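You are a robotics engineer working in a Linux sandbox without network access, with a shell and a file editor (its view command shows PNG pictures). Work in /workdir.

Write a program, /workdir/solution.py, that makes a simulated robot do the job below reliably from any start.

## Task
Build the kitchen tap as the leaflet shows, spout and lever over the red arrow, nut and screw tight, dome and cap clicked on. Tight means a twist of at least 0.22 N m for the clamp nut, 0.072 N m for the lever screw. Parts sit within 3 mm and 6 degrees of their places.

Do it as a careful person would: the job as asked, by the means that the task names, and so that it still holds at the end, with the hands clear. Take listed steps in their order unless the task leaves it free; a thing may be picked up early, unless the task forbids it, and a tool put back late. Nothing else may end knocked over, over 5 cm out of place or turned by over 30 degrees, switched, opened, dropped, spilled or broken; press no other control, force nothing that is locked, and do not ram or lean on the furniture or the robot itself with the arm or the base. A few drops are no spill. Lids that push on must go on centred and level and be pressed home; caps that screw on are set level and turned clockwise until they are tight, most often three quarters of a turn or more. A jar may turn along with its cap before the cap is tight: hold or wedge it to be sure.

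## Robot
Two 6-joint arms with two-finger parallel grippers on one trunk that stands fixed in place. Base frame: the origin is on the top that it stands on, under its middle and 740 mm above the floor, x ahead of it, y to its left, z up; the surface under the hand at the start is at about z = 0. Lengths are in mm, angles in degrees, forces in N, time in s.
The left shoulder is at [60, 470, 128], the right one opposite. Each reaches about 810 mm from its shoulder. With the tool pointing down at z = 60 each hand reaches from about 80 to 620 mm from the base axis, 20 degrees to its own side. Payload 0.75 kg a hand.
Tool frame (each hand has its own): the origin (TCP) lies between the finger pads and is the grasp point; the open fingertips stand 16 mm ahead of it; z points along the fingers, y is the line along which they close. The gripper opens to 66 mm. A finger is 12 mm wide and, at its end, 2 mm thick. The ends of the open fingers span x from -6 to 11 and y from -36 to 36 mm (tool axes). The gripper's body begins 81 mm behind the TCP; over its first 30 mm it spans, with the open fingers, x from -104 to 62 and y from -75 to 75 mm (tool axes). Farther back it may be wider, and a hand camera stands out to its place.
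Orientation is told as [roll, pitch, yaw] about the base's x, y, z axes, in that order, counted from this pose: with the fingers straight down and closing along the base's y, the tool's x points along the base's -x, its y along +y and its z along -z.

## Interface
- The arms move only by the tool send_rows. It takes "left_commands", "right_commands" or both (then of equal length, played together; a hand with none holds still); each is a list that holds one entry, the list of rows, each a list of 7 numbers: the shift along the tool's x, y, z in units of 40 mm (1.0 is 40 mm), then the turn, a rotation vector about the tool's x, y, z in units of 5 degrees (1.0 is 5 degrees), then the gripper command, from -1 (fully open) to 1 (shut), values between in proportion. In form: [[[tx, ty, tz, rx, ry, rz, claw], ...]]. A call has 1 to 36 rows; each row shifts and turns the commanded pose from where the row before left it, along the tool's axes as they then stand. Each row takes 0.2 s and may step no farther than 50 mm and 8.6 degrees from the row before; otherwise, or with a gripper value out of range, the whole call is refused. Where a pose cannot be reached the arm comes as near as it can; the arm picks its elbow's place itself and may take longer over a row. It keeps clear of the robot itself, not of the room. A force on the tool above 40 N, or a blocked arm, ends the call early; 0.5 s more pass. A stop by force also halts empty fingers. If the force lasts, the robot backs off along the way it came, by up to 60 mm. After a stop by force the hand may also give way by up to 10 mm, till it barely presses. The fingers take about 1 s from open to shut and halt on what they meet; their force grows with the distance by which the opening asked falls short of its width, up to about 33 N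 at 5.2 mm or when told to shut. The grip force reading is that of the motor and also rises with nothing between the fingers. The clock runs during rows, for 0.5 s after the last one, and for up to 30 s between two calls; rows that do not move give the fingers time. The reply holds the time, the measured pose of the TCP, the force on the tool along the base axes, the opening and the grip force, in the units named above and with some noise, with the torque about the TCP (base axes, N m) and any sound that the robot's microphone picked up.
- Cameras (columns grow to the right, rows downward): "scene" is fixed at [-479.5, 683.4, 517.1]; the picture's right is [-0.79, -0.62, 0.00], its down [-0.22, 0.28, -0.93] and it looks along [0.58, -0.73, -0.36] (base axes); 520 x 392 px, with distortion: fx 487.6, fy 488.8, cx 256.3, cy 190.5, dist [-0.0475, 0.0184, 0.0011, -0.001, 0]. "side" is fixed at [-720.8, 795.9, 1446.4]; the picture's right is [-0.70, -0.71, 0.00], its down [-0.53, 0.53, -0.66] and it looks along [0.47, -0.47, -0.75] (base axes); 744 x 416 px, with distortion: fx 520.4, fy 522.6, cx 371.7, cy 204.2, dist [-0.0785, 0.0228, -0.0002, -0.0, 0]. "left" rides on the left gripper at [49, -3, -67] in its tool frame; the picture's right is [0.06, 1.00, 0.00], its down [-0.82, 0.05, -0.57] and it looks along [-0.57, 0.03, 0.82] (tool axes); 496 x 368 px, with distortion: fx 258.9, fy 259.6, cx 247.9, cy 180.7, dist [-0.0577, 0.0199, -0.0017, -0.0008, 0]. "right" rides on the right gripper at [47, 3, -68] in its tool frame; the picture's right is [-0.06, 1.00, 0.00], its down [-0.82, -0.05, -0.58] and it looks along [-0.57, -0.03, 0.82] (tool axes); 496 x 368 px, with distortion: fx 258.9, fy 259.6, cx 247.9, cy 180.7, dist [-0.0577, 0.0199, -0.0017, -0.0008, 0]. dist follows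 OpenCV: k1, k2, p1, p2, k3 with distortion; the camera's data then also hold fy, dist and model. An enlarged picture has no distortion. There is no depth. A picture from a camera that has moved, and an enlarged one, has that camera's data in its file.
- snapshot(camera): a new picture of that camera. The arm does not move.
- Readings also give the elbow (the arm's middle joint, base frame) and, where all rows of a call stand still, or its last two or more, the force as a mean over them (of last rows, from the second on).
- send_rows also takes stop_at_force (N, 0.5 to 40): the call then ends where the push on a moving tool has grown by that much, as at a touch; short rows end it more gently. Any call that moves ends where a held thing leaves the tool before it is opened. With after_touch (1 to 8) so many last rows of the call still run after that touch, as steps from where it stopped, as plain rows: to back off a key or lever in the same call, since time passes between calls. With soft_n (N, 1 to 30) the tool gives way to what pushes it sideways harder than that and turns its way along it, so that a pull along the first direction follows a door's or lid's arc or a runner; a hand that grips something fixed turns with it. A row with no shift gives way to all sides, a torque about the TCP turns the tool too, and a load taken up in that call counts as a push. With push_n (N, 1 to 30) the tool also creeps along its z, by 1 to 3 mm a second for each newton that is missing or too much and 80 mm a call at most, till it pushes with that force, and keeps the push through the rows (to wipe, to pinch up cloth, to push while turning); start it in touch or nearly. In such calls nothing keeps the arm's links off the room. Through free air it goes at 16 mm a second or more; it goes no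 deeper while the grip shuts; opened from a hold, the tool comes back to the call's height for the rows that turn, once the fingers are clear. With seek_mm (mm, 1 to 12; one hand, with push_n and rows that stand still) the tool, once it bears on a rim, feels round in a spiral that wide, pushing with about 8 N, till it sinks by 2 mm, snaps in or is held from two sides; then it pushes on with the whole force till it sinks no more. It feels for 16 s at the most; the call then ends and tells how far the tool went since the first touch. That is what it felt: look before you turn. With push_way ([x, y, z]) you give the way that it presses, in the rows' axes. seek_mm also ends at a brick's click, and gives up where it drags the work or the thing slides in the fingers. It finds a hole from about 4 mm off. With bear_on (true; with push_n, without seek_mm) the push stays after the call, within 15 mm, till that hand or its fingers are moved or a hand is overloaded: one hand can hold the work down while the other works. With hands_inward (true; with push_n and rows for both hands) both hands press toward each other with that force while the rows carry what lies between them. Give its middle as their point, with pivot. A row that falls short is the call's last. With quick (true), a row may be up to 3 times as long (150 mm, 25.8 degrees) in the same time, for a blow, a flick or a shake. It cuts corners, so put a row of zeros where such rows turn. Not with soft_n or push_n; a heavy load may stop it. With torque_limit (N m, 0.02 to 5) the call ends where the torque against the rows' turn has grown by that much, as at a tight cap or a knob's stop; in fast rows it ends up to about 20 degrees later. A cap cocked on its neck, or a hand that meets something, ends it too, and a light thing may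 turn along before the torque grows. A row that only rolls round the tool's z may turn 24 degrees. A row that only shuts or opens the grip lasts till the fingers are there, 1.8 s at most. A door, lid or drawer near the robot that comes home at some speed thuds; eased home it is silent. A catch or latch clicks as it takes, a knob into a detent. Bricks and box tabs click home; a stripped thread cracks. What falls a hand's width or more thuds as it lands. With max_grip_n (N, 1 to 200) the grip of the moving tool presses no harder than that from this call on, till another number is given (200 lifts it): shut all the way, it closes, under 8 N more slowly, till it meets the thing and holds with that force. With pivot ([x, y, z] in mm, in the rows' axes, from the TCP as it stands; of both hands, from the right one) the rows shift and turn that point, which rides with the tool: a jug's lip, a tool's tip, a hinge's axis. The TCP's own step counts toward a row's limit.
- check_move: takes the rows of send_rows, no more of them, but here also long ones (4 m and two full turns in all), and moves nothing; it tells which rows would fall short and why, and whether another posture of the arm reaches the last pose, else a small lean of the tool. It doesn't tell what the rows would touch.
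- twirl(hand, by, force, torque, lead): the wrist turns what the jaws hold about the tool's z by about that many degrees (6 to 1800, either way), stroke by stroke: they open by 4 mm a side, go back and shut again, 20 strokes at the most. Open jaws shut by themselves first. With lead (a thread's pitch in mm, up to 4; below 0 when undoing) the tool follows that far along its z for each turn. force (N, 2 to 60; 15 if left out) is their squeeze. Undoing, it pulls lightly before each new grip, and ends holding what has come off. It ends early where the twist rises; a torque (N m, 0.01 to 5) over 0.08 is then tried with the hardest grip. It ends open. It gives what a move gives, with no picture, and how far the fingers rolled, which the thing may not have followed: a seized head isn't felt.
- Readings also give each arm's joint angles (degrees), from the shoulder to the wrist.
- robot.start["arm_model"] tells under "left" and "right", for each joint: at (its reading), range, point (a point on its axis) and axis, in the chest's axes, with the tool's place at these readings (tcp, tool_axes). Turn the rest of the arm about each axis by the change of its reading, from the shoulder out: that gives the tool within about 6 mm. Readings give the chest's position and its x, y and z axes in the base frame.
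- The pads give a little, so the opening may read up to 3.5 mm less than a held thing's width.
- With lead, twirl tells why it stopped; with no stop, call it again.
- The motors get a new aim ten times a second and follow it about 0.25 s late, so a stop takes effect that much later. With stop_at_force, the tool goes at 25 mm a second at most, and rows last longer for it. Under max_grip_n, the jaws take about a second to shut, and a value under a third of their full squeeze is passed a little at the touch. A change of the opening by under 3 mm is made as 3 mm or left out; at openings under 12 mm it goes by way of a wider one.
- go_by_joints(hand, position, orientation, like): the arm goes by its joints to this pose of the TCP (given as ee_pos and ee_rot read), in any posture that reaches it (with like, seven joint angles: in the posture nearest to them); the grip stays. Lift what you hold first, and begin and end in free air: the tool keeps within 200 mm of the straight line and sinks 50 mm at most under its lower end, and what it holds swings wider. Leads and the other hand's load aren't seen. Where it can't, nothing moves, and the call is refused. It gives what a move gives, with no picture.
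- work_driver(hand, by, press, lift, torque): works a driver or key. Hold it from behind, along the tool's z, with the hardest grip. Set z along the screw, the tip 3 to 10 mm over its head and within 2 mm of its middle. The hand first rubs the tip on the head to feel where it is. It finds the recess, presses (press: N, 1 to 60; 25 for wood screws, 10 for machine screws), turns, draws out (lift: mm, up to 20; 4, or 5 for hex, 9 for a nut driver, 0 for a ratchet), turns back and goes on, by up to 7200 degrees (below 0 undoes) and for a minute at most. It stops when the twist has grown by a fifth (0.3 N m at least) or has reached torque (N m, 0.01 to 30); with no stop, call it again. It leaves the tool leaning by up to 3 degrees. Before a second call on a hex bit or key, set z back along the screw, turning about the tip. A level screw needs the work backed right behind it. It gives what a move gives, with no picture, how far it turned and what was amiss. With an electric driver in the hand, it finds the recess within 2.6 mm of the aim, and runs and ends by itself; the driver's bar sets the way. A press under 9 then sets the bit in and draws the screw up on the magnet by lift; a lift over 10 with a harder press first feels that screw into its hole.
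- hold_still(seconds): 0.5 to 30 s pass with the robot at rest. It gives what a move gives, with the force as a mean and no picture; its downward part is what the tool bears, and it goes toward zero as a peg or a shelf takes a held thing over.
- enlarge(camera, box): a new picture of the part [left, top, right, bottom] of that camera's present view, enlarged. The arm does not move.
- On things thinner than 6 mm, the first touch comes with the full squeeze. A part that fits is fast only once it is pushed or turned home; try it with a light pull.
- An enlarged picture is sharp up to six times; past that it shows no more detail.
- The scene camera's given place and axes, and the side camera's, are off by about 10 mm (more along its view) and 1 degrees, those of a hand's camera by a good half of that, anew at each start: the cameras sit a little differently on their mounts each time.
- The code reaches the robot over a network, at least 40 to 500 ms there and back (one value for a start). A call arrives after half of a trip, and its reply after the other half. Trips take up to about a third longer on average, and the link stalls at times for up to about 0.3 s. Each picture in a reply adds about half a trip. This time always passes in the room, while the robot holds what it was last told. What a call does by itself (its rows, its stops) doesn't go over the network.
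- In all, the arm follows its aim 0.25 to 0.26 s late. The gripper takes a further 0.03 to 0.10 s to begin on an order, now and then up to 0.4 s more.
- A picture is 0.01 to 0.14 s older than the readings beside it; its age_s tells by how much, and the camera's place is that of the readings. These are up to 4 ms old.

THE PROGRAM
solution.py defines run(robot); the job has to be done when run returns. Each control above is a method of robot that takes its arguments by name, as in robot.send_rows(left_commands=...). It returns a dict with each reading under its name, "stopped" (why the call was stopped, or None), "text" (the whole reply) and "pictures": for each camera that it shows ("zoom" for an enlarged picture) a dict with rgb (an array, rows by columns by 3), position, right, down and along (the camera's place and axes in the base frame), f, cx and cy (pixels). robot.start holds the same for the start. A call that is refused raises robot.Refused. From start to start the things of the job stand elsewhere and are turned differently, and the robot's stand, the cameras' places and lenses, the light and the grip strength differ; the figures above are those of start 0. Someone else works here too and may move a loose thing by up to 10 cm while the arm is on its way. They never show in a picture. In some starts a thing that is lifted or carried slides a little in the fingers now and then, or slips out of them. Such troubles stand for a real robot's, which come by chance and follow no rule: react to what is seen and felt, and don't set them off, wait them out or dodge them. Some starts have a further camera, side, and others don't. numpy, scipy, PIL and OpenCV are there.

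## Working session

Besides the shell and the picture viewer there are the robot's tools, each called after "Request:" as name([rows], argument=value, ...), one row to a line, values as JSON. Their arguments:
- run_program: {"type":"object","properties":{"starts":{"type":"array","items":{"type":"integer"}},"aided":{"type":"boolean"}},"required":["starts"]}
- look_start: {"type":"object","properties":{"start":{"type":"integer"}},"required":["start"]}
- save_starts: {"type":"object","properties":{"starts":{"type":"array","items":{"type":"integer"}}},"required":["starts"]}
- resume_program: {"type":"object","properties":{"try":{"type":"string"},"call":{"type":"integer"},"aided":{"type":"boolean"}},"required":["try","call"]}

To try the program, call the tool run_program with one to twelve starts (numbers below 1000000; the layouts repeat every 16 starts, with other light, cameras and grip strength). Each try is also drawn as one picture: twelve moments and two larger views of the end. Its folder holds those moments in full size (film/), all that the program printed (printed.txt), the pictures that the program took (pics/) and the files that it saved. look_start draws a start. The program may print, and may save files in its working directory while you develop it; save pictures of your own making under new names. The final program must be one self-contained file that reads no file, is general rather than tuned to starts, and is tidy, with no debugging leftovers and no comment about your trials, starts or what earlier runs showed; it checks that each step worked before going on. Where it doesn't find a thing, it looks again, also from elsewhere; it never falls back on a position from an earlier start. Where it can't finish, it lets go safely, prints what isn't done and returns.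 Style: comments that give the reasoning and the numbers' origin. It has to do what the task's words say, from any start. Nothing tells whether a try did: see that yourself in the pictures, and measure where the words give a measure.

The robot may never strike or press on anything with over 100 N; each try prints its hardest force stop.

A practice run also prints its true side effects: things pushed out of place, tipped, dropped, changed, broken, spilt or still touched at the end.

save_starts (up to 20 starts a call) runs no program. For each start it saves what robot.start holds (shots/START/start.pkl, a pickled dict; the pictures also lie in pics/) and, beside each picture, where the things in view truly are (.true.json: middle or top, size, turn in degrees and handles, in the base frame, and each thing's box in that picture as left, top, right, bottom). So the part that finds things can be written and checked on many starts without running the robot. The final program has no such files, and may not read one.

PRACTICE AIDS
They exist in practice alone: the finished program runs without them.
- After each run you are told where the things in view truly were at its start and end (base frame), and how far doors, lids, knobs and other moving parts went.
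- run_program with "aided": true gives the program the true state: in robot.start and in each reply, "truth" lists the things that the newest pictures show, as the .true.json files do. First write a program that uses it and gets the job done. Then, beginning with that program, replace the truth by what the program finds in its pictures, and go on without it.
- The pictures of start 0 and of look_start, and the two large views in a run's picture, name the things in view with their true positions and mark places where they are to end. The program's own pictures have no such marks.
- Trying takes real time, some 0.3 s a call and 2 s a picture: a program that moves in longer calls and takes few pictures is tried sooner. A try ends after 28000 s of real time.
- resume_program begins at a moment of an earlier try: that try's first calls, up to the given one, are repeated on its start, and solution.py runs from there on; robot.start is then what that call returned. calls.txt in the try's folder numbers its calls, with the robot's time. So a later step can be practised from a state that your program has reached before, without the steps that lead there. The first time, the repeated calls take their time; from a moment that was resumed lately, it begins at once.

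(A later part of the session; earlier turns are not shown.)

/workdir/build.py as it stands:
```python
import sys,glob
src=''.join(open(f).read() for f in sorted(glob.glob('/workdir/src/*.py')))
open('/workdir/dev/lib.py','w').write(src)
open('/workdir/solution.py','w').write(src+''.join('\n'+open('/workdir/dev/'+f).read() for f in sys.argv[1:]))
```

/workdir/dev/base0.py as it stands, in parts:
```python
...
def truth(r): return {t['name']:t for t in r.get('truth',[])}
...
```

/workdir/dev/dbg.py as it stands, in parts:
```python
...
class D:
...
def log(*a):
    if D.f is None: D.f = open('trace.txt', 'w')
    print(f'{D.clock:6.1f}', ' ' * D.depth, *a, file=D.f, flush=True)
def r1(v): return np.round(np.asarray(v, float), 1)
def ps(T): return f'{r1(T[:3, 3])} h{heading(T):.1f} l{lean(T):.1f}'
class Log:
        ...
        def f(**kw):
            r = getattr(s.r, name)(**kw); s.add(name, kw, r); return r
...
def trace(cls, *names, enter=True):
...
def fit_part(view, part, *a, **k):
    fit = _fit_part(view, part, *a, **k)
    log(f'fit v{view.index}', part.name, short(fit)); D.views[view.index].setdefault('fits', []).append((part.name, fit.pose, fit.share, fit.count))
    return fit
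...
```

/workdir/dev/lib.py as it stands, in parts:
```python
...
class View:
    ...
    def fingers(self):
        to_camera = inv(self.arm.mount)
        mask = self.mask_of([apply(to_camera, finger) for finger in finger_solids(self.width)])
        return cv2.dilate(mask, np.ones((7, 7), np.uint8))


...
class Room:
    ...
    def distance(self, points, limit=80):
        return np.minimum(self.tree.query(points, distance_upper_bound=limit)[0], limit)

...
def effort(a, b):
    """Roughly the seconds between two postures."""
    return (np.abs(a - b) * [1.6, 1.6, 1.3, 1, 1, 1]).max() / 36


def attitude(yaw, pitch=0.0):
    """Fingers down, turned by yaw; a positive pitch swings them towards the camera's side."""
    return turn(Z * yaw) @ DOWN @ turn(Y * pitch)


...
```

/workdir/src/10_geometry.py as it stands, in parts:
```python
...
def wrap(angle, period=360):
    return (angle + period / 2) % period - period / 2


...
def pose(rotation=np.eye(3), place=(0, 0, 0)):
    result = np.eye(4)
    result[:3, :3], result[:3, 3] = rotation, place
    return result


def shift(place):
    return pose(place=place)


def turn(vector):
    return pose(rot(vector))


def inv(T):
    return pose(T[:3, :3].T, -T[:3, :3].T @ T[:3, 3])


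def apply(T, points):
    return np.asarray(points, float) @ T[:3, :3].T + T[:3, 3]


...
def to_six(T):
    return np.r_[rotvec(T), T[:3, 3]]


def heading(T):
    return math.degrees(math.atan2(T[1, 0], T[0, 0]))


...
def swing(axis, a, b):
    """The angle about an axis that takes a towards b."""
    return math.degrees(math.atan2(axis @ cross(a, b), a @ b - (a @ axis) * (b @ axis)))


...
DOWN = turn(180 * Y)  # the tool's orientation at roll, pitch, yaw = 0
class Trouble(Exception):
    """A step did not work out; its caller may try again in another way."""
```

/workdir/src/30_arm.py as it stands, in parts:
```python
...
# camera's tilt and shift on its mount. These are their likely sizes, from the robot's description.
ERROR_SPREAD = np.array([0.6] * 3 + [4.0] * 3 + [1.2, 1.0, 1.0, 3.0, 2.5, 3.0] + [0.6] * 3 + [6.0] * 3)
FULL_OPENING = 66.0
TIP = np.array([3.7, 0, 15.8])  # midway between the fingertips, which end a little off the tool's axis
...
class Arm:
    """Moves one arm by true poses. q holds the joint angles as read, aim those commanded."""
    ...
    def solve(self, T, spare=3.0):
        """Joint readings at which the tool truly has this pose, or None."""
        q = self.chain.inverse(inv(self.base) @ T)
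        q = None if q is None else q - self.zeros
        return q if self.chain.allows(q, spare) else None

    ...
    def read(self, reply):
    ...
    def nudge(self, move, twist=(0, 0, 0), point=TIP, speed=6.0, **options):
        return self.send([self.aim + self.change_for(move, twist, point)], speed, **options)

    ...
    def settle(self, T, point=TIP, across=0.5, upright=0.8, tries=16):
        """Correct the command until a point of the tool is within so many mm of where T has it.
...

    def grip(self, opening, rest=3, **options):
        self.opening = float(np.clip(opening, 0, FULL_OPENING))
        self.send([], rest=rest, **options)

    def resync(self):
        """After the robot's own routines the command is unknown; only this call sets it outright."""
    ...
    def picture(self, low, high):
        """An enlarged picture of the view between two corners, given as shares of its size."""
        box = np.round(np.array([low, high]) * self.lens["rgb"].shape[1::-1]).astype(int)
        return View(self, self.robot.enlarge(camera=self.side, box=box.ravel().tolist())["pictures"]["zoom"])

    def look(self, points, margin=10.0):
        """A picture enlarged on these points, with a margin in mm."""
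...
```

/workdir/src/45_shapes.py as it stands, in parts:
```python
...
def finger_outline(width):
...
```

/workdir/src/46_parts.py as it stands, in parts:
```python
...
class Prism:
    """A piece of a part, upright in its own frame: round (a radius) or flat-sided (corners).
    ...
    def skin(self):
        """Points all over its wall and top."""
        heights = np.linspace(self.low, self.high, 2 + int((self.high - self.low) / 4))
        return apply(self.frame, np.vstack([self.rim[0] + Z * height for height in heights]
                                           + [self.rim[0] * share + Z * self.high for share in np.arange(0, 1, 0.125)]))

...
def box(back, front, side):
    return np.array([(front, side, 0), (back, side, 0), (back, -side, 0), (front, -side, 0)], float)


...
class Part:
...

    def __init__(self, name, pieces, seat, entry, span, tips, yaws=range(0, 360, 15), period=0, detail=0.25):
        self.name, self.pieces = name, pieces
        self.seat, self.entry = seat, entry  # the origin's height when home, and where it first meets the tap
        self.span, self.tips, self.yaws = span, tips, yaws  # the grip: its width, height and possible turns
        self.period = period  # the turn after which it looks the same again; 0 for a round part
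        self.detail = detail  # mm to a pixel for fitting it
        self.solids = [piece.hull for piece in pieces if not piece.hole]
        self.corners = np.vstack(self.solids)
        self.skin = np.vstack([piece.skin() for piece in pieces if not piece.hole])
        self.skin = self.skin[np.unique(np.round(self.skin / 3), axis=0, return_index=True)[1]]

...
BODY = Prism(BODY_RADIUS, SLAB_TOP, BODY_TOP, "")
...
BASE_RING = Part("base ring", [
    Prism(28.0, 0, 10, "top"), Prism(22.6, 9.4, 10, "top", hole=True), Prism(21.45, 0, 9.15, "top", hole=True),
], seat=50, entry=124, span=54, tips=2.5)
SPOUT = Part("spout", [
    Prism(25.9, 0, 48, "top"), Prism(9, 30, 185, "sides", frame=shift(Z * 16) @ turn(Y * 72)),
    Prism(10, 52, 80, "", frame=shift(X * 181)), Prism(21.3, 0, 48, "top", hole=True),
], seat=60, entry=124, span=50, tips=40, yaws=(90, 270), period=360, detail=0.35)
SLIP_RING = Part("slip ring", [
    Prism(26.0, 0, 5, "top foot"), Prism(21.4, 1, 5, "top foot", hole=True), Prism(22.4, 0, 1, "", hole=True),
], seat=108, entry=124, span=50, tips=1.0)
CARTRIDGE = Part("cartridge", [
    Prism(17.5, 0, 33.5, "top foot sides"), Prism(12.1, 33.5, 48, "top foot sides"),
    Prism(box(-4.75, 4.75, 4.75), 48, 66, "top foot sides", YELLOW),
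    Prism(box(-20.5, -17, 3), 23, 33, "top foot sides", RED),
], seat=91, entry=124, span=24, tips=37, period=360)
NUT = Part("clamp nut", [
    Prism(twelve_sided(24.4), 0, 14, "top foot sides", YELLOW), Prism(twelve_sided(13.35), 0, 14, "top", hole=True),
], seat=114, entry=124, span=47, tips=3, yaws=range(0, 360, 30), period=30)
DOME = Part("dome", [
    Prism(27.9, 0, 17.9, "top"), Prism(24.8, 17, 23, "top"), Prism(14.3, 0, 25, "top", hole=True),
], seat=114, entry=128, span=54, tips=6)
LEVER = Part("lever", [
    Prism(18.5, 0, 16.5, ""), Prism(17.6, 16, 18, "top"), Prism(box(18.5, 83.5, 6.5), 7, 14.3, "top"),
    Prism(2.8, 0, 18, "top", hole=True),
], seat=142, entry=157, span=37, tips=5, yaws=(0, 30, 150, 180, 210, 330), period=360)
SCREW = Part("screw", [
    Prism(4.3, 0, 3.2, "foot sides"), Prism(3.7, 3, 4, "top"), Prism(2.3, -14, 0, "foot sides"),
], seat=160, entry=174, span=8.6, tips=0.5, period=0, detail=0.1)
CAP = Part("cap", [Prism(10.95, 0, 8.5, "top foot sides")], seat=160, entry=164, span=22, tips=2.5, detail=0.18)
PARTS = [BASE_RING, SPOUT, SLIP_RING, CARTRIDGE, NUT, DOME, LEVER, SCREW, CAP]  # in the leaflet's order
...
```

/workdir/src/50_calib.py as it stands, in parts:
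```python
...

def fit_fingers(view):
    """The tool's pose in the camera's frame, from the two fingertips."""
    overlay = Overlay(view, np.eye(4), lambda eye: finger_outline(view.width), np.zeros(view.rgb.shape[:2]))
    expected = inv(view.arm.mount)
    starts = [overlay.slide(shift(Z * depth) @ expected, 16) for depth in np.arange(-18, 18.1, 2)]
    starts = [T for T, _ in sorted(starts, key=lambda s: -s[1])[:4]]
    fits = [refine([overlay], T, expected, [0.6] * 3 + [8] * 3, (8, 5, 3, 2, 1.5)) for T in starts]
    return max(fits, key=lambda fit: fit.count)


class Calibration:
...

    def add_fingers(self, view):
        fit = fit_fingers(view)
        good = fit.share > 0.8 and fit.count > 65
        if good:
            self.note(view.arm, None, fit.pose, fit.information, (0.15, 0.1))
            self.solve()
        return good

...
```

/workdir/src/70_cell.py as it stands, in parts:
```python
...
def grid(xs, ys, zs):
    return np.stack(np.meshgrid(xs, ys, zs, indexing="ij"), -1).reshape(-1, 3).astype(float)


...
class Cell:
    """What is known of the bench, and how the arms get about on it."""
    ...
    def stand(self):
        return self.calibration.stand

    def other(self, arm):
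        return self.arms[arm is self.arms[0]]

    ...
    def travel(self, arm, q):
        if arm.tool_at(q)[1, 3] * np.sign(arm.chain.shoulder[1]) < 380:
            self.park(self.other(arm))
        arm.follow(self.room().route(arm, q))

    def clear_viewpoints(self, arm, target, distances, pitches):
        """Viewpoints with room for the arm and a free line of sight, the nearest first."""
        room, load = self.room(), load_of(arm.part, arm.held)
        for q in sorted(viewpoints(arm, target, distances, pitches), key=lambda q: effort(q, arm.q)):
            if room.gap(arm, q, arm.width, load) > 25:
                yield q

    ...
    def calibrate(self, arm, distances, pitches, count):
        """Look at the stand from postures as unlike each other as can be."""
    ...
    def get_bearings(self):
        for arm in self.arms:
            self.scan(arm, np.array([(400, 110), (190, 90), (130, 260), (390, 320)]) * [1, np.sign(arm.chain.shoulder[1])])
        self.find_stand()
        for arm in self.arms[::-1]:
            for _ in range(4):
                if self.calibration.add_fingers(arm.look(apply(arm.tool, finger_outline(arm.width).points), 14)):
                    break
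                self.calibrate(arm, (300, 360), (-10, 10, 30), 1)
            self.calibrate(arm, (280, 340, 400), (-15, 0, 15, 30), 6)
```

View /workdir/v/m.png

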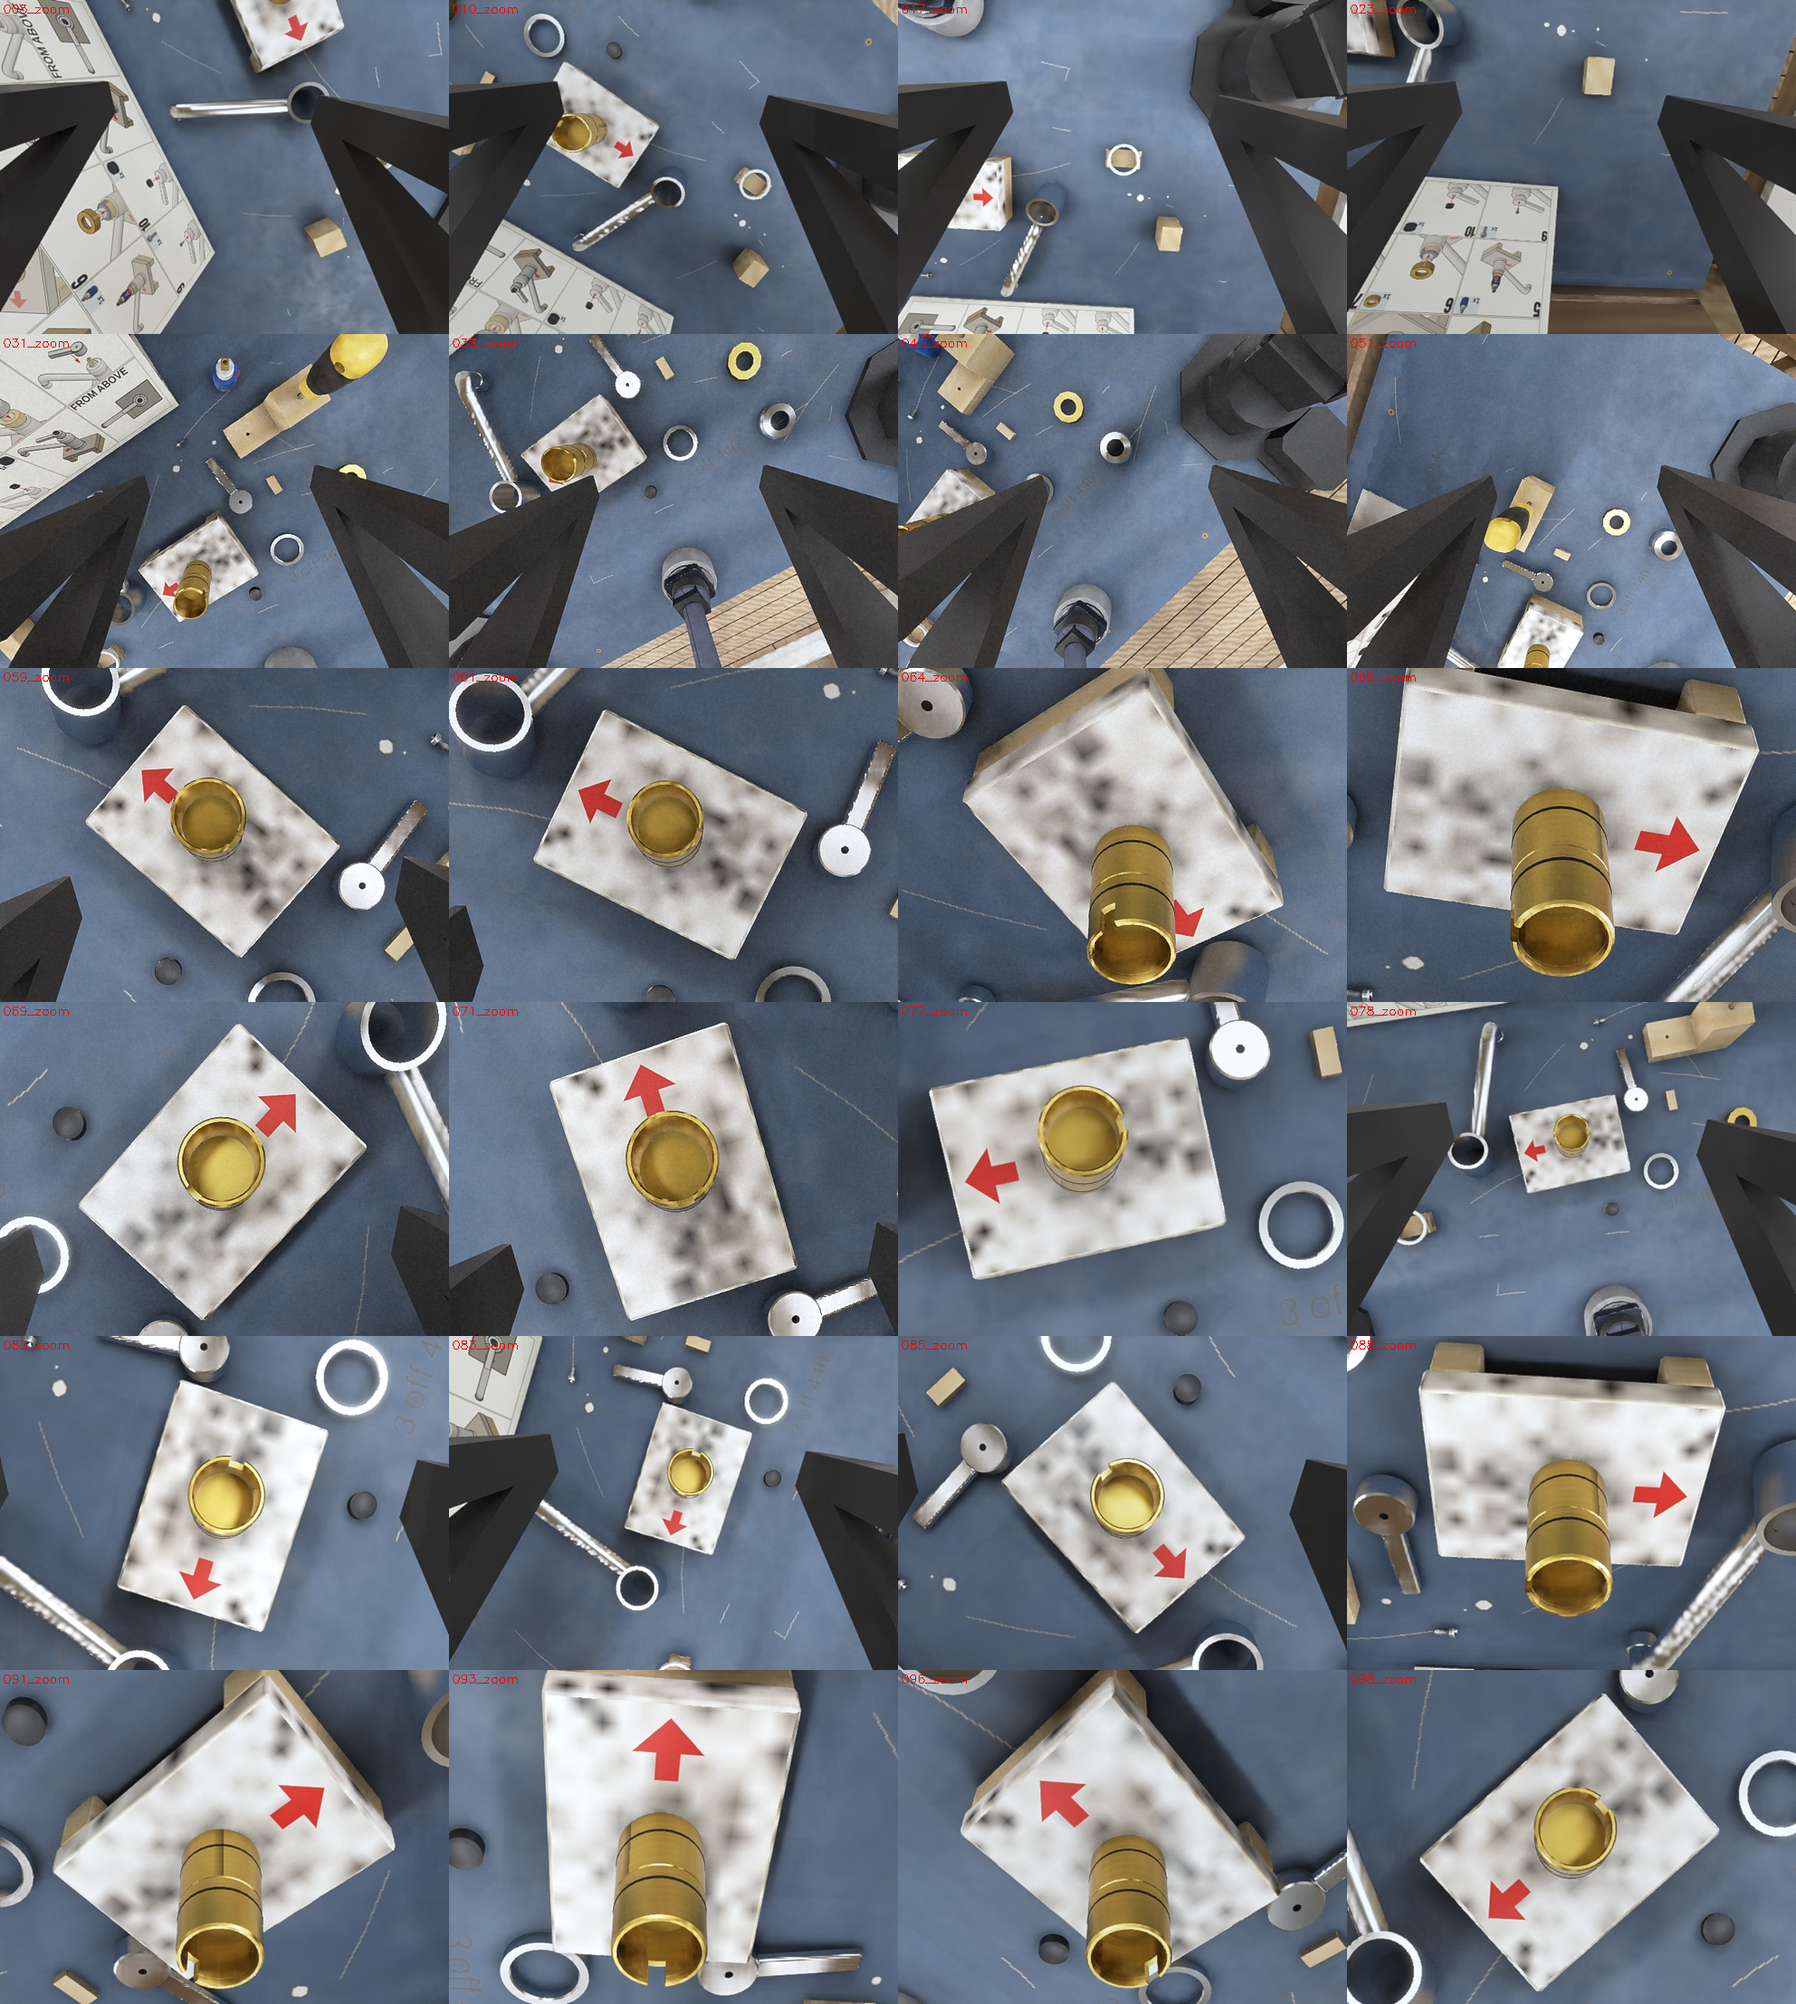

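```bash
cd /workdir && export OMP_NUM_THREADS=1; python3 - <<'EOF'
p='src/30_arm.py'; s=open(p).read()
s=s.replace("+ [0.6] * 3 + [6.0] * 3)","+ [0.6] * 3 + [6, 6, 12])")
s=s.replace('''    def grip(self, opening''','''    def sink(self, point, goal, force, step=3.0):
        """Lower a point of the tool to a height, or till it bears with that force. Returns its height.

        Friction blurs the force reading by 4 N, so the command's lead over the tool counts as well.
        """
        idle, lead, height = self.force[2], 0.0, apply(self.tool, point)[2]
        while height > goal and lead < force / 1.2 and (self.force[2] - idle < force or lead < 2):
            down = min(step if lead < 2 else 2.0, height - goal + 0.5)
            if self.nudge(-Z * down, point=point, speed=4):
                break
            before, height = height, apply(self.tool, point)[2]
            lead = max(0.0, lead + down - (before - height))
        return height

    def grip(self, opening''')
open(p,'w').write(s)
p='src/50_calib.py'; s=open(p).read()
s=s.replace("def fit_fingers(view):","def fit_fingers(view, reach):").replace("shift(Z * depth) @ expected, 16) for depth in np.arange(-18, 18.1, 2)]","shift(Z * depth) @ expected, reach) for depth in range(-reach, reach + 1, 2)]").replace("[0.6] * 3 + [8] * 3, (8, 5, 3, 2, 1.5)","[0.6] * 3 + [12] * 3, (5, 3, 2, 1.5)")
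s=s.replace("def add_fingers(self, view):\n        fit = fit_fingers(view)","def add_fingers(self, view, reach):\n        fit = fit_fingers(view, reach)")
open(p,'w').write(s)
p='src/70_cell.py'; s=open(p).read()
s=s.replace('''            for _ in range(4):
                if self.calibration.add_fingers(arm.look(apply(arm.tool, finger_outline(arm.width).points), 14)):''','''            any(self.calibration.add_fingers(view, 36) for view in self.overviews if view.arm is arm)
            for _ in range(4):
                if self.calibration.add_fingers(arm.look(apply(arm.tool, finger_outline(arm.width).points), 4), 8):''')
open(p,'w').write(s)
p='src/46_parts.py'; s=open(p).read()
s=s.replace("period=0, detail=0.25):","period=0, detail=0.25,\n                 rests=((0, 0),)):").replace('''        self.solids = [piece.hull''','''        self.rests = [shift(Z * height) @ turn(Y * tilt) for height, tilt in rests]  # how it can lie on the bench
        self.solids = [piece.hull''')
s=s.replace("period=360, detail=0.35)","period=360, detail=0.35, rests=((6.3, 14), (0, 0)))").replace("span=50, tips=1.0)","span=50, tips=1.0, rests=((12, 0), (0, 0)))").replace("210, 330), period=360)","210, 330), period=360, rests=((1.9, 6), (0, 0)))").replace("tips=0.5, period=0, detail=0.1)","tips=0.5, yaws=(0,), period=360, detail=0.1, rests=((4.2, 80),))")
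open(p,'w').write(s)
EOF
cat > src/80_handling.py <<'EOF'


# ---------------------------------------------------------------- taking parts and putting them down

HOVER = 55  # from this far above its grip, the hand's camera sees a part whole, above the fingers
LYING = [0.7, 0.7, 10, 10, 10, 1.5]  # how far a fit may stray from a guess: degrees, then mm
HELD = [4, 4, 4, 2, 2, 2]


def grip_on(part, yaw, pitch):
    """The tool's pose in the part's frame, with the fingertips' lower corners at the part's gripping height."""
    return shift(Z * (part.tips + 5 * abs(math.sin(math.radians(pitch))))) @ attitude(yaw, pitch) @ shift(-TIP)


def same_way(part, T, like):
    """Of the poses in which the part looks the same as in T, the one turned most like the other."""
    angle = swing(T[:3, 2], T[:3, 0], like[:3, 0])
    return T @ turn(Z * (angle - (wrap(angle, part.period) if part.period else 0)))


class Handling(Cell):

    def opening_for(self, part):
        return min(FULL_OPENING, part.span + 14)

    def grips(self, arm, part, T, pitches):
        """The ways in which an arm can take a part lying at T, the roomiest first."""
        room, opening, options = self.room(part), self.opening_for(part), []
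        for yaw, pitch in itertools.product(part.yaws, pitches):
            grip = grip_on(part, yaw, pitch)
            path = [arm.solve(shift(Z * rise) @ T @ grip, spare=5) for rise in (0, 18, 36, HOVER)]
            if all(q is not None and abs(q[3]) < 80 for q in path):
                gap = min(room.gap(arm, q, opening, bench=False) for q in path)
                if gap > 1:
                    stretch = max(0, 40 - path[-1][2])
                    options.append((abs(pitch) / 4 + effort(arm.q, path[-1]) + stretch / 4 - min(gap, 14), len(options), grip))
        return [grip for _, _, grip in sorted(options)]

    def relook(self, arm, part, reach):
        """Fit a part afresh from where the arm is."""
        T = self.places[part]
        view = arm.look(apply(T, part.corners), reach)
        fit = fit_part(view, part, [T], reach, LYING, part.detail)
        if fit.share < 0.5:
            raise Trouble(f"the {part.name} is not where it was")
        self.places[part] = same_way(part, fit.pose, T)
        return self.places[part]

    def take(self, arm, part, grip):
        arm.opening = self.opening_for(part)
        self.travel(arm, arm.solve(shift(Z * HOVER) @ self.places[part] @ grip))
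        T = self.relook(arm, part, 10)
        arm.settle(shift(Z * (part.corners[:, 2].clip(None, 48).max() - part.tips + 4)) @ T @ grip, across=1.5, upright=3)
        arm.settle(T @ grip, across=0.8, tries=8)
        arm.part, arm.held = part, inv(arm.tool) @ self.places.pop(part)
        arm.grip(0)
        arm.nudge(Z * 45, speed=10)
        self.check_hold(arm)

    def check_hold(self, arm):
        """Measure how the part sits in the fingers."""
        part = arm.part
        if abs(arm.width - part.span + 1) > 4:
            raise Trouble(f"the {part.name} is not in the fingers")
        T = arm.tool @ arm.held
        fit = fit_part(arm.look(apply(T, part.corners), 6), part, [T], 6, HELD, part.detail)
        if fit.share < 0.4:
            raise Trouble(f"the {part.name} sits askew in the fingers")
        arm.held = inv(arm.tool) @ same_way(part, fit.pose, T)

    def ways_to(self, arm, part, held, T, rises, period):
        """Poses like T, but for turns that don't matter, to which the arm can lower a part that it holds so."""
        room, options = self.room(part, BODY, *self.fitted), []
        for yaw in range(0, 360, period or 15):
            goal = shift(T[:3, 3]) @ turn(Z * yaw) @ pose(T[:3, :3])
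            path = [arm.solve(shift(Z * rise) @ goal @ inv(held), spare=6) for rise in rises]
            if all(q is not None for q in path):
                gap = min(room.gap(arm, q, self.opening_for(part), bench=False) for q in path[1:])
                if gap > 5:
                    options.append((abs(path[0][5]) / 30 + max(0, 45 - path[-1][2]) / 4 - min(gap, 20), yaw, goal))
        return [goal for _, _, goal in sorted(options)]

    def let_go(self, arm, rise=45):
        part = arm.part
        self.places[part], arm.part = arm.tool @ arm.held, None
        arm.grip(self.opening_for(part))
        arm.nudge(Z * rise, speed=12)

    def free_spots(self, part):
        """Bare places on the bench between the arms, the roomiest first."""
        spots = grid(np.arange(120, 420, 15), np.arange(-90, 300, 15), 10)
        room = self.room(part).distance(spots, 200).clip(None, np.abs(part.corners[:, 0]).max() + 45)
        return spots[np.argsort(np.abs(spots[:, 1]) / 50 + spots[:, 0] / 100 - room)] * [1, 1, 0]

    def bring(self, part):
        """Move a part to where the fitting arm can take it straight from above."""
        for arm in sorted(self.arms, key=lambda arm: np.linalg.norm(self.places[part][:3, 3] - arm.chain.shoulder)):
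            for grip in self.grips(arm, part, self.places[part], (0, 12, -12, 24, -24))[:4]:
                for spot in self.free_spots(part)[:150]:
                    T = shift(spot) @ part.rests[-1 if part is SLIP_RING else 0]
                    if self.fitter.solve(shift(spot + Z * 140) @ DOWN) is None:
                        continue
                    for goal in self.ways_to(arm, part, inv(grip), T, (0, 20, HOVER), 0)[:3]:
                        if self.grips(self.fitter, part, goal, (0,)):
                            self.take(arm, part, grip)
                            return self.set_down(arm, goal)
        raise Trouble(f"the {part.name} is out of reach")

    def set_down(self, arm, goal):
        self.travel(arm, arm.solve(shift(Z * 40) @ goal @ inv(arm.held), spare=0))
        self.check_hold(arm)
        arm.settle(shift(Z * 3) @ goal @ inv(arm.held), arm.held[:3, 3], across=3, upright=2)
        arm.sink(arm.held[:3, 3], goal[2, 3] - 1, 4, step=2)
        self.let_go(arm)
EOF
cat > dev/aid.py <<'EOF'
NAMES = {'base ring': (BASE_RING, (0, 0, 5)), 'tap spout': (SPOUT, (83, 0, 42.5)), 'slip ring': (SLIP_RING, (0, 0, 2.7)), 'tap cartridge': (CARTRIDGE, (-1.5, 0, 33)),
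         'clamp nut': (NUT, (0, 0, 7)), 'dome cover': (DOME, (0, 0, 12.3)), 'tap lever': (LEVER, (33, 0, 9)), 'lever screw': (SCREW, (0, 0, -5)), 'lever cap': (CAP, (0, 0, 5.2))}
def true_pose(t): return shift(t['centre']) @ turn(Z * (t['yaw'] + 180)) @ turn(Y * t['tilt']) @ shift(-np.array(NAMES[t['name']][1], float))
def tr(part):
    t = [D.truth.get(n) for n, (p, _) in NAMES.items() if p is part][0]
    return t and (t['centre'], wrap(t['yaw'] + 180), t['tilt'], t['foot_top_z'])
def aided_survey(c):
    for n, (p, _) in NAMES.items():
        if n in D.truth: c.places[p] = true_pose(D.truth[n])
    d = np.array(D.truth['cross screwdriver']['centre']) * [1, 1, 0]; t = D.truth['leaflet']; s = c.stand[:3, 3]
    leaf = grid(np.arange(-210, 211, 8), 0, np.arange(0, 266, 8)); leaf[:, 1] = -97 + leaf[:, 2] * 0.5
    c.clutter = np.vstack([apply(shift(np.array(t['centre']) * [1, 1, 0]) @ turn(Z * t['yaw']), leaf), Prism(20, 0, 212, '').skin() + d, Prism(box(-22, 22, 45), 0, 70, '').skin() + d,
        Prism(box(-22, 22, 45), 0, 25, '').skin() + d + [0, 45, 0], Prism(box(-20, 20, 20), 0, 52, '').skin() + s + [65, 350, 0], Prism(box(-14, 14, 28), 0, 10, '').skin() + s + [-60, 260, 0]])
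def peek(c, point=None, r=70):
    """the fixed scene camera, enlarged on the tap"""
    p = c.robot.start['pictures']['scene']; d = (apply(c.stand, Z * 130) if point is None else point) - p['position']; z = d @ p['along']
    u = np.array([p['cx'] + p['f'] * (d @ p['right']) / z, p['cy'] + p['f'] * (d @ p['down']) / z]); h = max(r * p['f'] / z, 33) * np.array([1.33, 1]); S = np.array(p['rgb'].shape[1::-1])
    u = np.clip(u, h, S - h); c.robot.enlarge(camera='scene', box=[int(v) for v in (*(u - h), *(u + h))]); D.views.append(dict(side='scene', clock=D.clock)); log('peek', len(D.views) - 1)
def quick_scan():
    def scan(self, arm, spots):
        for spot in spots:
            self.travel(arm, next(self.clear_viewpoints(arm, np.r_[spot, 0], (365, 400), (24, 16)))); self.overviews.append(arm.picture((0, 0), (1, 1)))
    Cell.scan = scan
trace(Handling, 'take', 'bring', 'set_down', 'let_go')
trace(Arm, 'sink')
_grip = Arm.grip
def grip(self, *a, **k): _grip(self, *a, **k); log('grip', a, 'w', self.width, 'F', r1(self.force), 'tip', r1(apply(self.tool, TIP)))
Arm.grip = grip
_ch = Handling.check_hold
def check_hold(self, arm):
    h = arm.held; r = _ch(self, arm); log('hold change', r1(to_six(inv(h) @ arm.held)), 'held', r1(to_six(arm.held @ turn(Z * -heading(DOWN @ arm.held)) @ DOWN)), 'w', arm.width, 'true', tr(arm.part)); return r
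Handling.check_hold = check_hold
EOF
cat > dev/x2.py <<'EOF'
quick_scan()
def main(robot):
    c = Handling(robot); c.fitted = []; c.get_bearings(); aided_survey(c); arm = c.fitter = c.arms[0]
    c.calibrate(arm, (170, 200), (0, 12, 24), 5)
    log(ps(c.stand), [a.errors for a in c.arms])
    for part in PARTS[:7]:
        log('=====', part.name, tr(part))
        home = c.stand @ shift(Z * part.seat); top = 124 if CARTRIDGE not in c.fitted else 158; rise = top + 22 - part.seat
        for k in range(2):
            grips = [g for g in c.grips(arm, part, c.places[part], (0,) if part is not SPOUT else (0, 10, -10))[:8] if c.ways_to(arm, part, inv(g), home, (0, rise), part.period)]
            if grips: break
            c.bring(part)
        c.take(arm, part, grips[0])
        goal = c.ways_to(arm, part, arm.held, home, (0, rise - 8), part.period)[0]
        c.travel(arm, arm.solve(shift(Z * rise) @ goal @ inv(arm.held), 0)); c.check_hold(arm); pt = arm.held[:3, 3]
        arm.settle(shift(Z * (part.entry + 3 - part.seat)) @ goal @ inv(arm.held), pt, upright=1.5); peek(c)
        z = arm.sink(pt, part.entry - 5, 8, 2)
        z = arm.sink(pt, part.seat - 6, 25 if part in (SPOUT, DOME, LEVER, CARTRIDGE) else 10, 5); peek(c)
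        try: c.check_hold(arm)
        except Trouble: pass
        if part is NUT:
            for k in range(2):
                r = robot.twirl(hand='left', by=720, force=20, torque=0.3, lead=1.5); arm.read(r); log('twirled', ps(arm.tool), arm.width); peek(c); log(tr(part))
            arm.aim = arm.q + arm.sag
        c.let_go(arm, 55)
        if part is NUT: arm.resync()
        c.fitted.append(part)
        c.travel(arm, next(c.clear_viewpoints(arm, home[:3, 3], (200 if part is not SPOUT else 280,), (-25,))))
        v = arm.look(apply(home, part.corners), 15); f = fit_part(v, part, [goal], 12, [3, 3, 10, 1, 1, 10], part.detail); log('RESULT', part.name, ps(inv(c.stand) @ f.pose), tr(part), arm.heard)
EOF
python3 build.py dbg.py aid.py x2.py; python3 -c "
import sys; sys.path.insert(0,'/workdir'); import solution"
```

```text
(no output)
```

Request:
run_program(starts=[16,28], aided=true)

```text
start 16: the program ran to its end; ended at 257 s after 171 calls; force stops 14, the hardest at 56 N; side effects: tap spout is still touched; picture: runs/011_start16/film.png
truly, at the start (base frame, mm): base ring middle [141.0, 1.0, 5.0], turned -170.0 degrees; tap spout middle [290.0, 313.0, 43.0], turned -90.0 degrees; slip ring middle [165.0, 322.0, 15.0], turned -89.0 degrees; tap cartridge middle [228.0, -172.0, 33.0], turned -131.0 degrees; tap lever middle [315.0, -24.0, 7.0], turned -67.0 degrees; clamp nut middle [339.0, 98.0, 7.0], turned 77.0 degrees; dome cover middle [39.0, -275.0, 12.0], turned 120.0 degrees; lever screw middle [152.0, 98.0, 4.0], turned -6.0 degrees; lever cap middle [241.0, -255.0, 5.0], turned 145.0 degrees; cross screwdriver middle [359.0, -185.0, 106.0], turned 92.0 degrees; leaflet middle [508.0, 69.0, 133.0], turned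 -84.0 degrees
truly, at the end (base frame, mm): base ring middle [261.0, -81.0, 9.0], turned 65.0 degrees; tap spout middle [82.0, 340.0, 82.0], turned -15.0 degrees; slip ring middle [162.0, 302.0, 5.0], turned -104.0 degrees; tap cartridge middle [228.0, -172.0, 33.0], turned -131.0 degrees; tap lever middle [315.0, -24.0, 7.0], turned -67.0 degrees; clamp nut middle [339.0, 98.0, 7.0], turned 77.0 degrees; dome cover middle [39.0, -275.0, 12.0], turned 120.0 degrees; lever screw middle [152.0, 98.0, 4.0], turned -6.0 degrees; lever cap middle [241.0, -255.0, 5.0], turned 145.0 degrees; cross screwdriver middle [359.0, -185.0, 106.0], turned 92.0 degrees; leaflet middle [508.0, 69.0, 133.0], turned -84.0 degrees
CRASH {part.name} sits askew in the fingers")
<run_path>.Trouble: the slip ring sits askew in the fingers

start 28: the program ran to its end; ended at 396 s after 280 calls; force stops 0; side effects: none; picture: runs/011_start28/film.png
truly, at the start (base frame, mm): base ring middle [155.0, 192.0, 5.0], turned 0.0 degrees; tap spout middle [340.0, 263.0, 43.0], turned -90.0 degrees; slip ring middle [215.0, 270.0, 15.0], turned -90.0 degrees; tap cartridge middle [426.0, 117.0, 33.0], turned 22.0 degrees; tap lever middle [397.0, -16.0, 7.0], turned 29.0 degrees; clamp nut middle [366.0, -356.0, 7.0], turned -152.0 degrees; dome cover middle [217.0, -118.0, 12.0], turned 3.0 degrees; lever screw middle [195.0, -7.0, 3.0], turned 70.0 degrees; lever cap middle [345.0, -255.0, 5.0], turned -147.0 degrees; cross screwdriver middle [409.0, -235.0, 106.0], turned 92.0 degrees; leaflet middle [597.0, 130.0, 133.0], turned -83.0 degrees
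truly, at the end (base frame, mm): base ring middle [280.0, 9.0, 55.0], turned 120.0 degrees; tap spout middle [280.0, 94.0, 101.0], turned -90.0 degrees; slip ring middle [280.0, 10.0, 109.0], turned -45.0 degrees; tap cartridge middle [280.0, 9.0, 131.0], turned -91.0 degrees; tap lever middle [397.0, -16.0, 7.0], turned 29.0 degrees; clamp nut middle [366.0, -356.0, 7.0], turned -152.0 degrees; dome cover middle [217.0, -118.0, 12.0], turned 3.0 degrees; lever screw middle [195.0, -7.0, 3.0], turned 70.0 degrees; lever cap middle [345.0, -255.0, 5.0], turned -147.0 degrees; cross screwdriver middle [409.0, -235.0, 106.0], turned 92.0 degrees
CRASH ouble(f"the {part.name} is not where it was")
<run_path>.Trouble: the clamp nut is not where it was
```

```bash
cd /workdir && grep -v add_ runs/011_start16/trace.txt | cut -c1-200 | sed 's/  */ /g' | head -70
```

```text
 107.6 [231. 59.3 0. ] h89.9 l0.0 [array([ 0.08, 0.14, 0. , 0.29, -1.26, 0.14, -0.01, 0.04, -0.08, -0.07, -0.08, -5.57, 0.38, -0.72, 0.24, -0.91, 3.02, -2.9 ]), array([ 0.09, -0.17, 0.1
 107.6 ===== base ring ([141.0, 1.0, 5.0], 10.0, 0, [0.0, 10.0])
 107.6 take(left,base ring,[ 3.6 -1. 18.3] h165.0 l180.0) #56
 118.2 fit v27 base ring Fit([141.4 1.2 -0.2] h12.9 l0.2 s0.95 n145)
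 120.7 . [ -1.5 0.8 -37.7] [0.6 0.4 0.2] got [ -1.7 0.3 -39. ] at [142.1 0.2 27.7] F [ 1. -2. 3.] M [ 0.17 -0.02 -0.07] w 66.1
 121.9 . [ -0.5 0.6 -10.5] [0. 0. 0.] got [-0.5 0.6 -9.7] at [141.6 0.8 18. ] F [ 1. -2. 2.] M [ 0.16 -0.01 -0.05] w 66.1
 122.8 . [-0.1 0.3 -3.2] [ 0. 0. -0.] got [ 0.2 0.2 -3.6] at [141.8 1. 14.4] F [-0. -3. 2.] M [ 0.17 -0.02 -0.01] w 66.1
 122.8 settle True 3 [-0.4 0.2 -0.7] [ 0.4 0.2 -0. ]
 124.0 . [-0.2 0.1 -9.1] [ 0. 0. -0.] got [-0. -0.1 -9.3] at [141.8 0.9 5.1] F [ 0. -2. 3.] M [ 0.16 0.01 -0.03] w 66.1
 124.9 . [-0.2 0.2 -2.1] [ 0. 0. -0.] got [-0. -0.1 -1.2] at [141.8 0.8 3.9] F [ 0. -2. 3.] M [ 0.19 0.02 -0.05] w 66.1
 125.9 . [-0.2 0.3 -1.2] [ 0. 0. -0.] got [-0. 0.5 -2.2] at [141.7 1.3 1.7] F [ 1. -1. 3.] M [ 0.19 -0.01 0.02] w 66.1
 125.9 settle True 3 [-0.4 -0.1 0.5] [ 0.4 0.2 -0. ]
 127.4 grip (0,) w 54.8 F [ 0.6 -0.5 5.4] tip [141.6 1.7 0.7]
 129.1 . [ 0. 0. 45.] [0. 0. 0.] got [-1.5 7.4 21.6] at [140.1 9.1 22.3] F [-1. 0. -5.] M [-0.14 -0.04 -0.01] w 54.8
 129.1 fit v28 base ring Fit([140.5 9.2 20.9] h10.1 l3.2 s0.93 n132)
 129.1 hold change [-0.1 0.1 -0. 0.8 0. 0.6] held [-0.3 0.3 0. 3.3 0.1 17.2] w 54.8 true ([139.0, 10.0, 27.0], 10.0, 3, [21.0, 33.0])
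 136.4 fit v29 base ring Fit([232.5 58.5 138.7] h-60.1 l1.2 s0.97 n137)
 136.4 hold change [ 0. 0. 0. -0.4 0.2 -1.3] held [-0.3 0.3 0. 3.7 0.2 18.5] w 54.8 true ([231.0, 59.0, 145.0], -60.0, 1, [139.0, 151.0])
 138.1 . [-0.9 0.5 -8.5] [-0.9 -0.1 -0. ] got [ -1.5 0.9 -14.1] at [231. 59.3 124.6] F [ 4. -9. 1.] M [0.2 0.03 0.01] w 54.8
 139.1 . [-0. -0. 1.8] [-0.6 -0.2 0.1] got [0. 0.5 1.2] at [231.1 59.8 125.7] F [ 3. -7. 0.] M [0.14 0.02 0.01] w 54.8
 140.1 . [-0. -0.3 0.9] [-0. -0. 0.] got [-0.1 0.1 0. ] at [231. 59.9 125.7] F [ 1. -2. -3.] M [-0.16 -0.08 0.03] w 54.8
 141.0 . [ 0. -0.4 0.9] [-0. -0. 0.] got [-0.2 0.3 0.2] at [230.7 60.2 126. ] F [ 1. 2. -4.] M [-0.16 -0.03 -0.01] w 54.8
 142.0 . [ 0.2 -0.5 0.8] [-0. -0. 0.] got [ 0. -0. 0.1] at [230.7 60.2 126.1] F [-1. 2. -4.] M [-0.13 -0.06 0.03] w 54.8
 142.9 . [ 0.2 -0.5 0.7] [-0. -0. 0.] got [ 0.4 -0.3 2. ] at [231.2 59.8 128. ] F [-1. 1. -4.] M [-0.18 -0.05 0.01] w 54.8
 143.9 . [-0.1 -0.3 -0.8] [-0. -0. 0.] got [ 0.1 -0.2 0.2] at [231.3 59.6 128.2] F [-2. 2. -4.] M [-0.1 -0.02 -0.02] w 54.8
 143.9 settle True 7 [-0.2 -0.3 -1.2] [-0.1 -0.2 0.1]
 143.9 peek 30
 143.9 sink([ 3.7 0.2 18.5],119,8,2) #78
 145.2 . [-0. -0. -2.] [0. 0. 0.] got [ 0. -0. 0.1] at [231.3 59.6 128.3] F [-0. 0. -2.] M [0.09 0.07 0.02] w 54.8
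 146.1 . [-0. -0. -2.] [0. 0. 0.] got [ 0. -1.2 0.3] at [231.3 58.4 128.6] F [ 0. -2. -1.] M [ 0.18 0.1 -0.03] w 54.8
 147.1 . [-0. -0. -2.] [0. 0. 0.] got [ 0.6 -0.7 -0.2] at [231.9 57.8 128.4] F [ 1. -2. 0.] M [0.16 0.07 0.03] w 54.8
 148.0 . [-0. -0. -2.] [0. 0. 0.] got [ 0.5 -1.3 -0.1] at [232.4 56.4 128.3] F [ 3. -5. 2.] M [0.16 0.07 0.02] w 54.8
 148.0 sink -> 128.29
 148.0 sink([ 3.7 0.2 18.5],44,10,5) #82
 149.1 . [-0. -0. -5.] [0. 0. 0.] got [ 0.2 -0.7 -2.5] at [232.6 55.8 125.8] F [ 2. -6. 2.] M [0.17 0.07 0.04] w 54.8
 150.1 . [-0. -0. -2.] [0. 0. 0.] got [ 0.3 -0.1 -2.4] at [232.9 55.6 123.4] F [ 2. -6. 5.] M [0.26 0.13 0.04] w 54.8
 151.0 . [-0. -0. -2.] [0. 0. 0.] got [-0.1 -0.4 -0.7] at [232.8 55.2 122.7] F [ 2. -6. 7.] M [0.27 0.22 0.01] w 54.8
 152.0 . [-0. -0. -2.] [0. 0. 0.] got [ 0.3 -0.5 -1. ] at [233.2 54.7 121.6] F [ 2. -6. 7.] M [0.27 0.18 0.04] w 54.8
 152.9 . [-0. -0. -2.] [0. 0. 0.] got [-0.2 -0.2 -1. ] at [233. 54.5 120.6] F [ 1. -4. 7.] M [0.24 0.18 0.01] w 54.8
 153.8 . [-0. -0. -2.] [0. 0. 0.] got [ 0.3 -0.1 -1. ] at [233.2 54.4 119.6] F [ 0. -4. 8.] M [0.27 0.14 0.03] w 54.8
 154.8 . [-0. -0. -2.] [0. 0. 0.] got [-0.3 -0.2 -1.5] at [233. 54.2 118.1] F [ 1. -7. 10.] M [0.25 0.14 0.04] w 54.8
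 155.7 . [-0. -0. -2.] [0. 0. 0.] got [ 0. -0.1 -0. ] at [233. 54.1 118.1] F [ 1. -6. 14.] M [0.23 0.2 0.02] w 54.8
 155.7 sink -> 118.12
 155.7 peek 31
 155.7 fit v32 base ring Fit([232.2 55.9 118.6] h-60.1 l4.5 s0.35 n50)
 155.7 let_go(left,55) #92
 158.0 grip (66.0,) w 65.8 F [ 0.6 -2.2 3.5] tip [232.5 55.3 119. ]
 159.7 . [ 0. 0. 55.] [0. 0. 0.] got [-0.3 1. 39.4] at [232.2 56.4 158.4] F [-0. 2. -4.] M [-0.19 -0.03 0.01] w 65.8
 162.1 fit v33 base ring Fit([231.2 57.7 53.6] h-58.2 l1.7 s0.33 n50)
 162.1 RESULT base ring [-1.5 -0.2 53.6] h-148.1 l1.7 ([232.0, 52.0, 122.0], -60.0, 43, [97.0, 147.0]) 
 162.1 ===== spout ([290.0, 313.0, 43.0], 90.0, 0, [0.0, 86.0])
 162.1 take(left,spout,[ 0. 3.7 55.8] h-90.0 l180.0) #96
 166.3 fit v34 spout Fit([291.4 229.4 -1.5] h89.7 l0.1 s0.84 n114)
 168.6 . [ 2.6 -1.4 -30.2] [ 0. -0. -0.] got [ 5.5 -3.5 -25.4] at [292.6 228.3 72.2] F [ 0. -2. 3.] M [0.12 0.16 0.07] w 65.8
 169.9 . [ -0.7 0.7 -16. ] [ 0.4 0. -0.1] got [ 0.6 1.8 -16.2] at [293.2 230.1 56. ] F [2. 0. 4.] M [0.1 0.19 0.04] w 65.8
 170.9 . [-1.1 -0.4 -3.5] [ 0. 0. -0.] got [-0.3 0. -3. ] at [292.9 230.1 53. ] F [1. 0. 3.] M [0.13 0.15 0. ] w 65.8
 171.8 . [-0.9 -0.4 -1.7] [ 0. 0. -0.] got [-1.3 -0.5 -1.9] at [291.6 229.6 51.1] F [ 2. -1. 3.] M [0.1 0.18 0.02] w 65.8
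 171.8 settle True 4 [-0.2 -0.1 -0.6] [ 0.3 0.3 -0.1]
 173.0 . [-0.1 -0.1 -9.5] [ 0. 0. -0.] got [-0. -0.4 -9.5] at [291.6 229.2 41.6] F [ 0. -0. 2.] M [0.09 0.13 0.02] w 65.8
 174.1 . [-0.1 0.1 -2.3] [ 0. 0. -0.] got [-0.8 0.3 -2.3] at [290.8 229.5 39.3] F [ 1. -0. 5.] M [0.19 0.15 0. ] w 65.8
 175.1 . [ 0.4 -0. -0.6] [ 0. 0. -0.] got [0. 0.1 0. ] at [290.8 229.6 39.3] F [ 1. -0. 5.] M [0.18 0.09 0. ] w 65.8
 176.0 . [ 0.4 -0.1 -0.6] [ 0. 0. -0.] got [ 0.1 -0.1 -0.1] at [290.9 229.5 39.2] F [-0. -0. 7.] M [0.28 0.15 0.06] w 65.8
 176.0 settle True 4 [ 0.5 -0.1 -0.7] [ 0.2 0.3 -0.1]
 177.8 grip (0,) w 49.9 F [-1.4 2.2 3.4] tip [290.4 230.1 36.7]
 179.5 . [ 0. 0. 45.] [0. 0. 0.] got [-3.6 3.5 30.1] at [286.8 233.6 66.8] F [ 0. 0. -7.] M [-0.33 -0.12 -0.03] w 49.9
 179.5 fit v35 spout Fit([286.2 235.2 28.2] h89.7 l2.8 s0.95 n95)
 179.5 hold change [-0.3 0.1 0. 0.2 -0.4 2.1] held [ 0.1 0. 0. 4.4 -0.2 54.4] w 49.9 true ([287.0, 317.0, 76.0], 90.0, 3, [28.0, 123.0])
 184.2 fit v36 spout Fit([232.9 62.7 149. ] h91.0 l0.4 s0.92 n89)
 184.2 hold change [-0.4 -0.1 1.2 0. -0.5 0.2] held [ 0.2 0.4 0. 4.9 -0.3 54.2] w 49.9 true ([231.0, 146.0, 194.0], 90.0, 0, [151.0, 237.0])
 185.9 . [ -1.1 -2. -12.9] [-0.2 0.2 -0.8] got [ -0.1 -3.9 -11.2] at [232.8 58.8 137.8] F [ 0. -1. 0.] M [-0.11 0.06 0. ] w 49.9
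```

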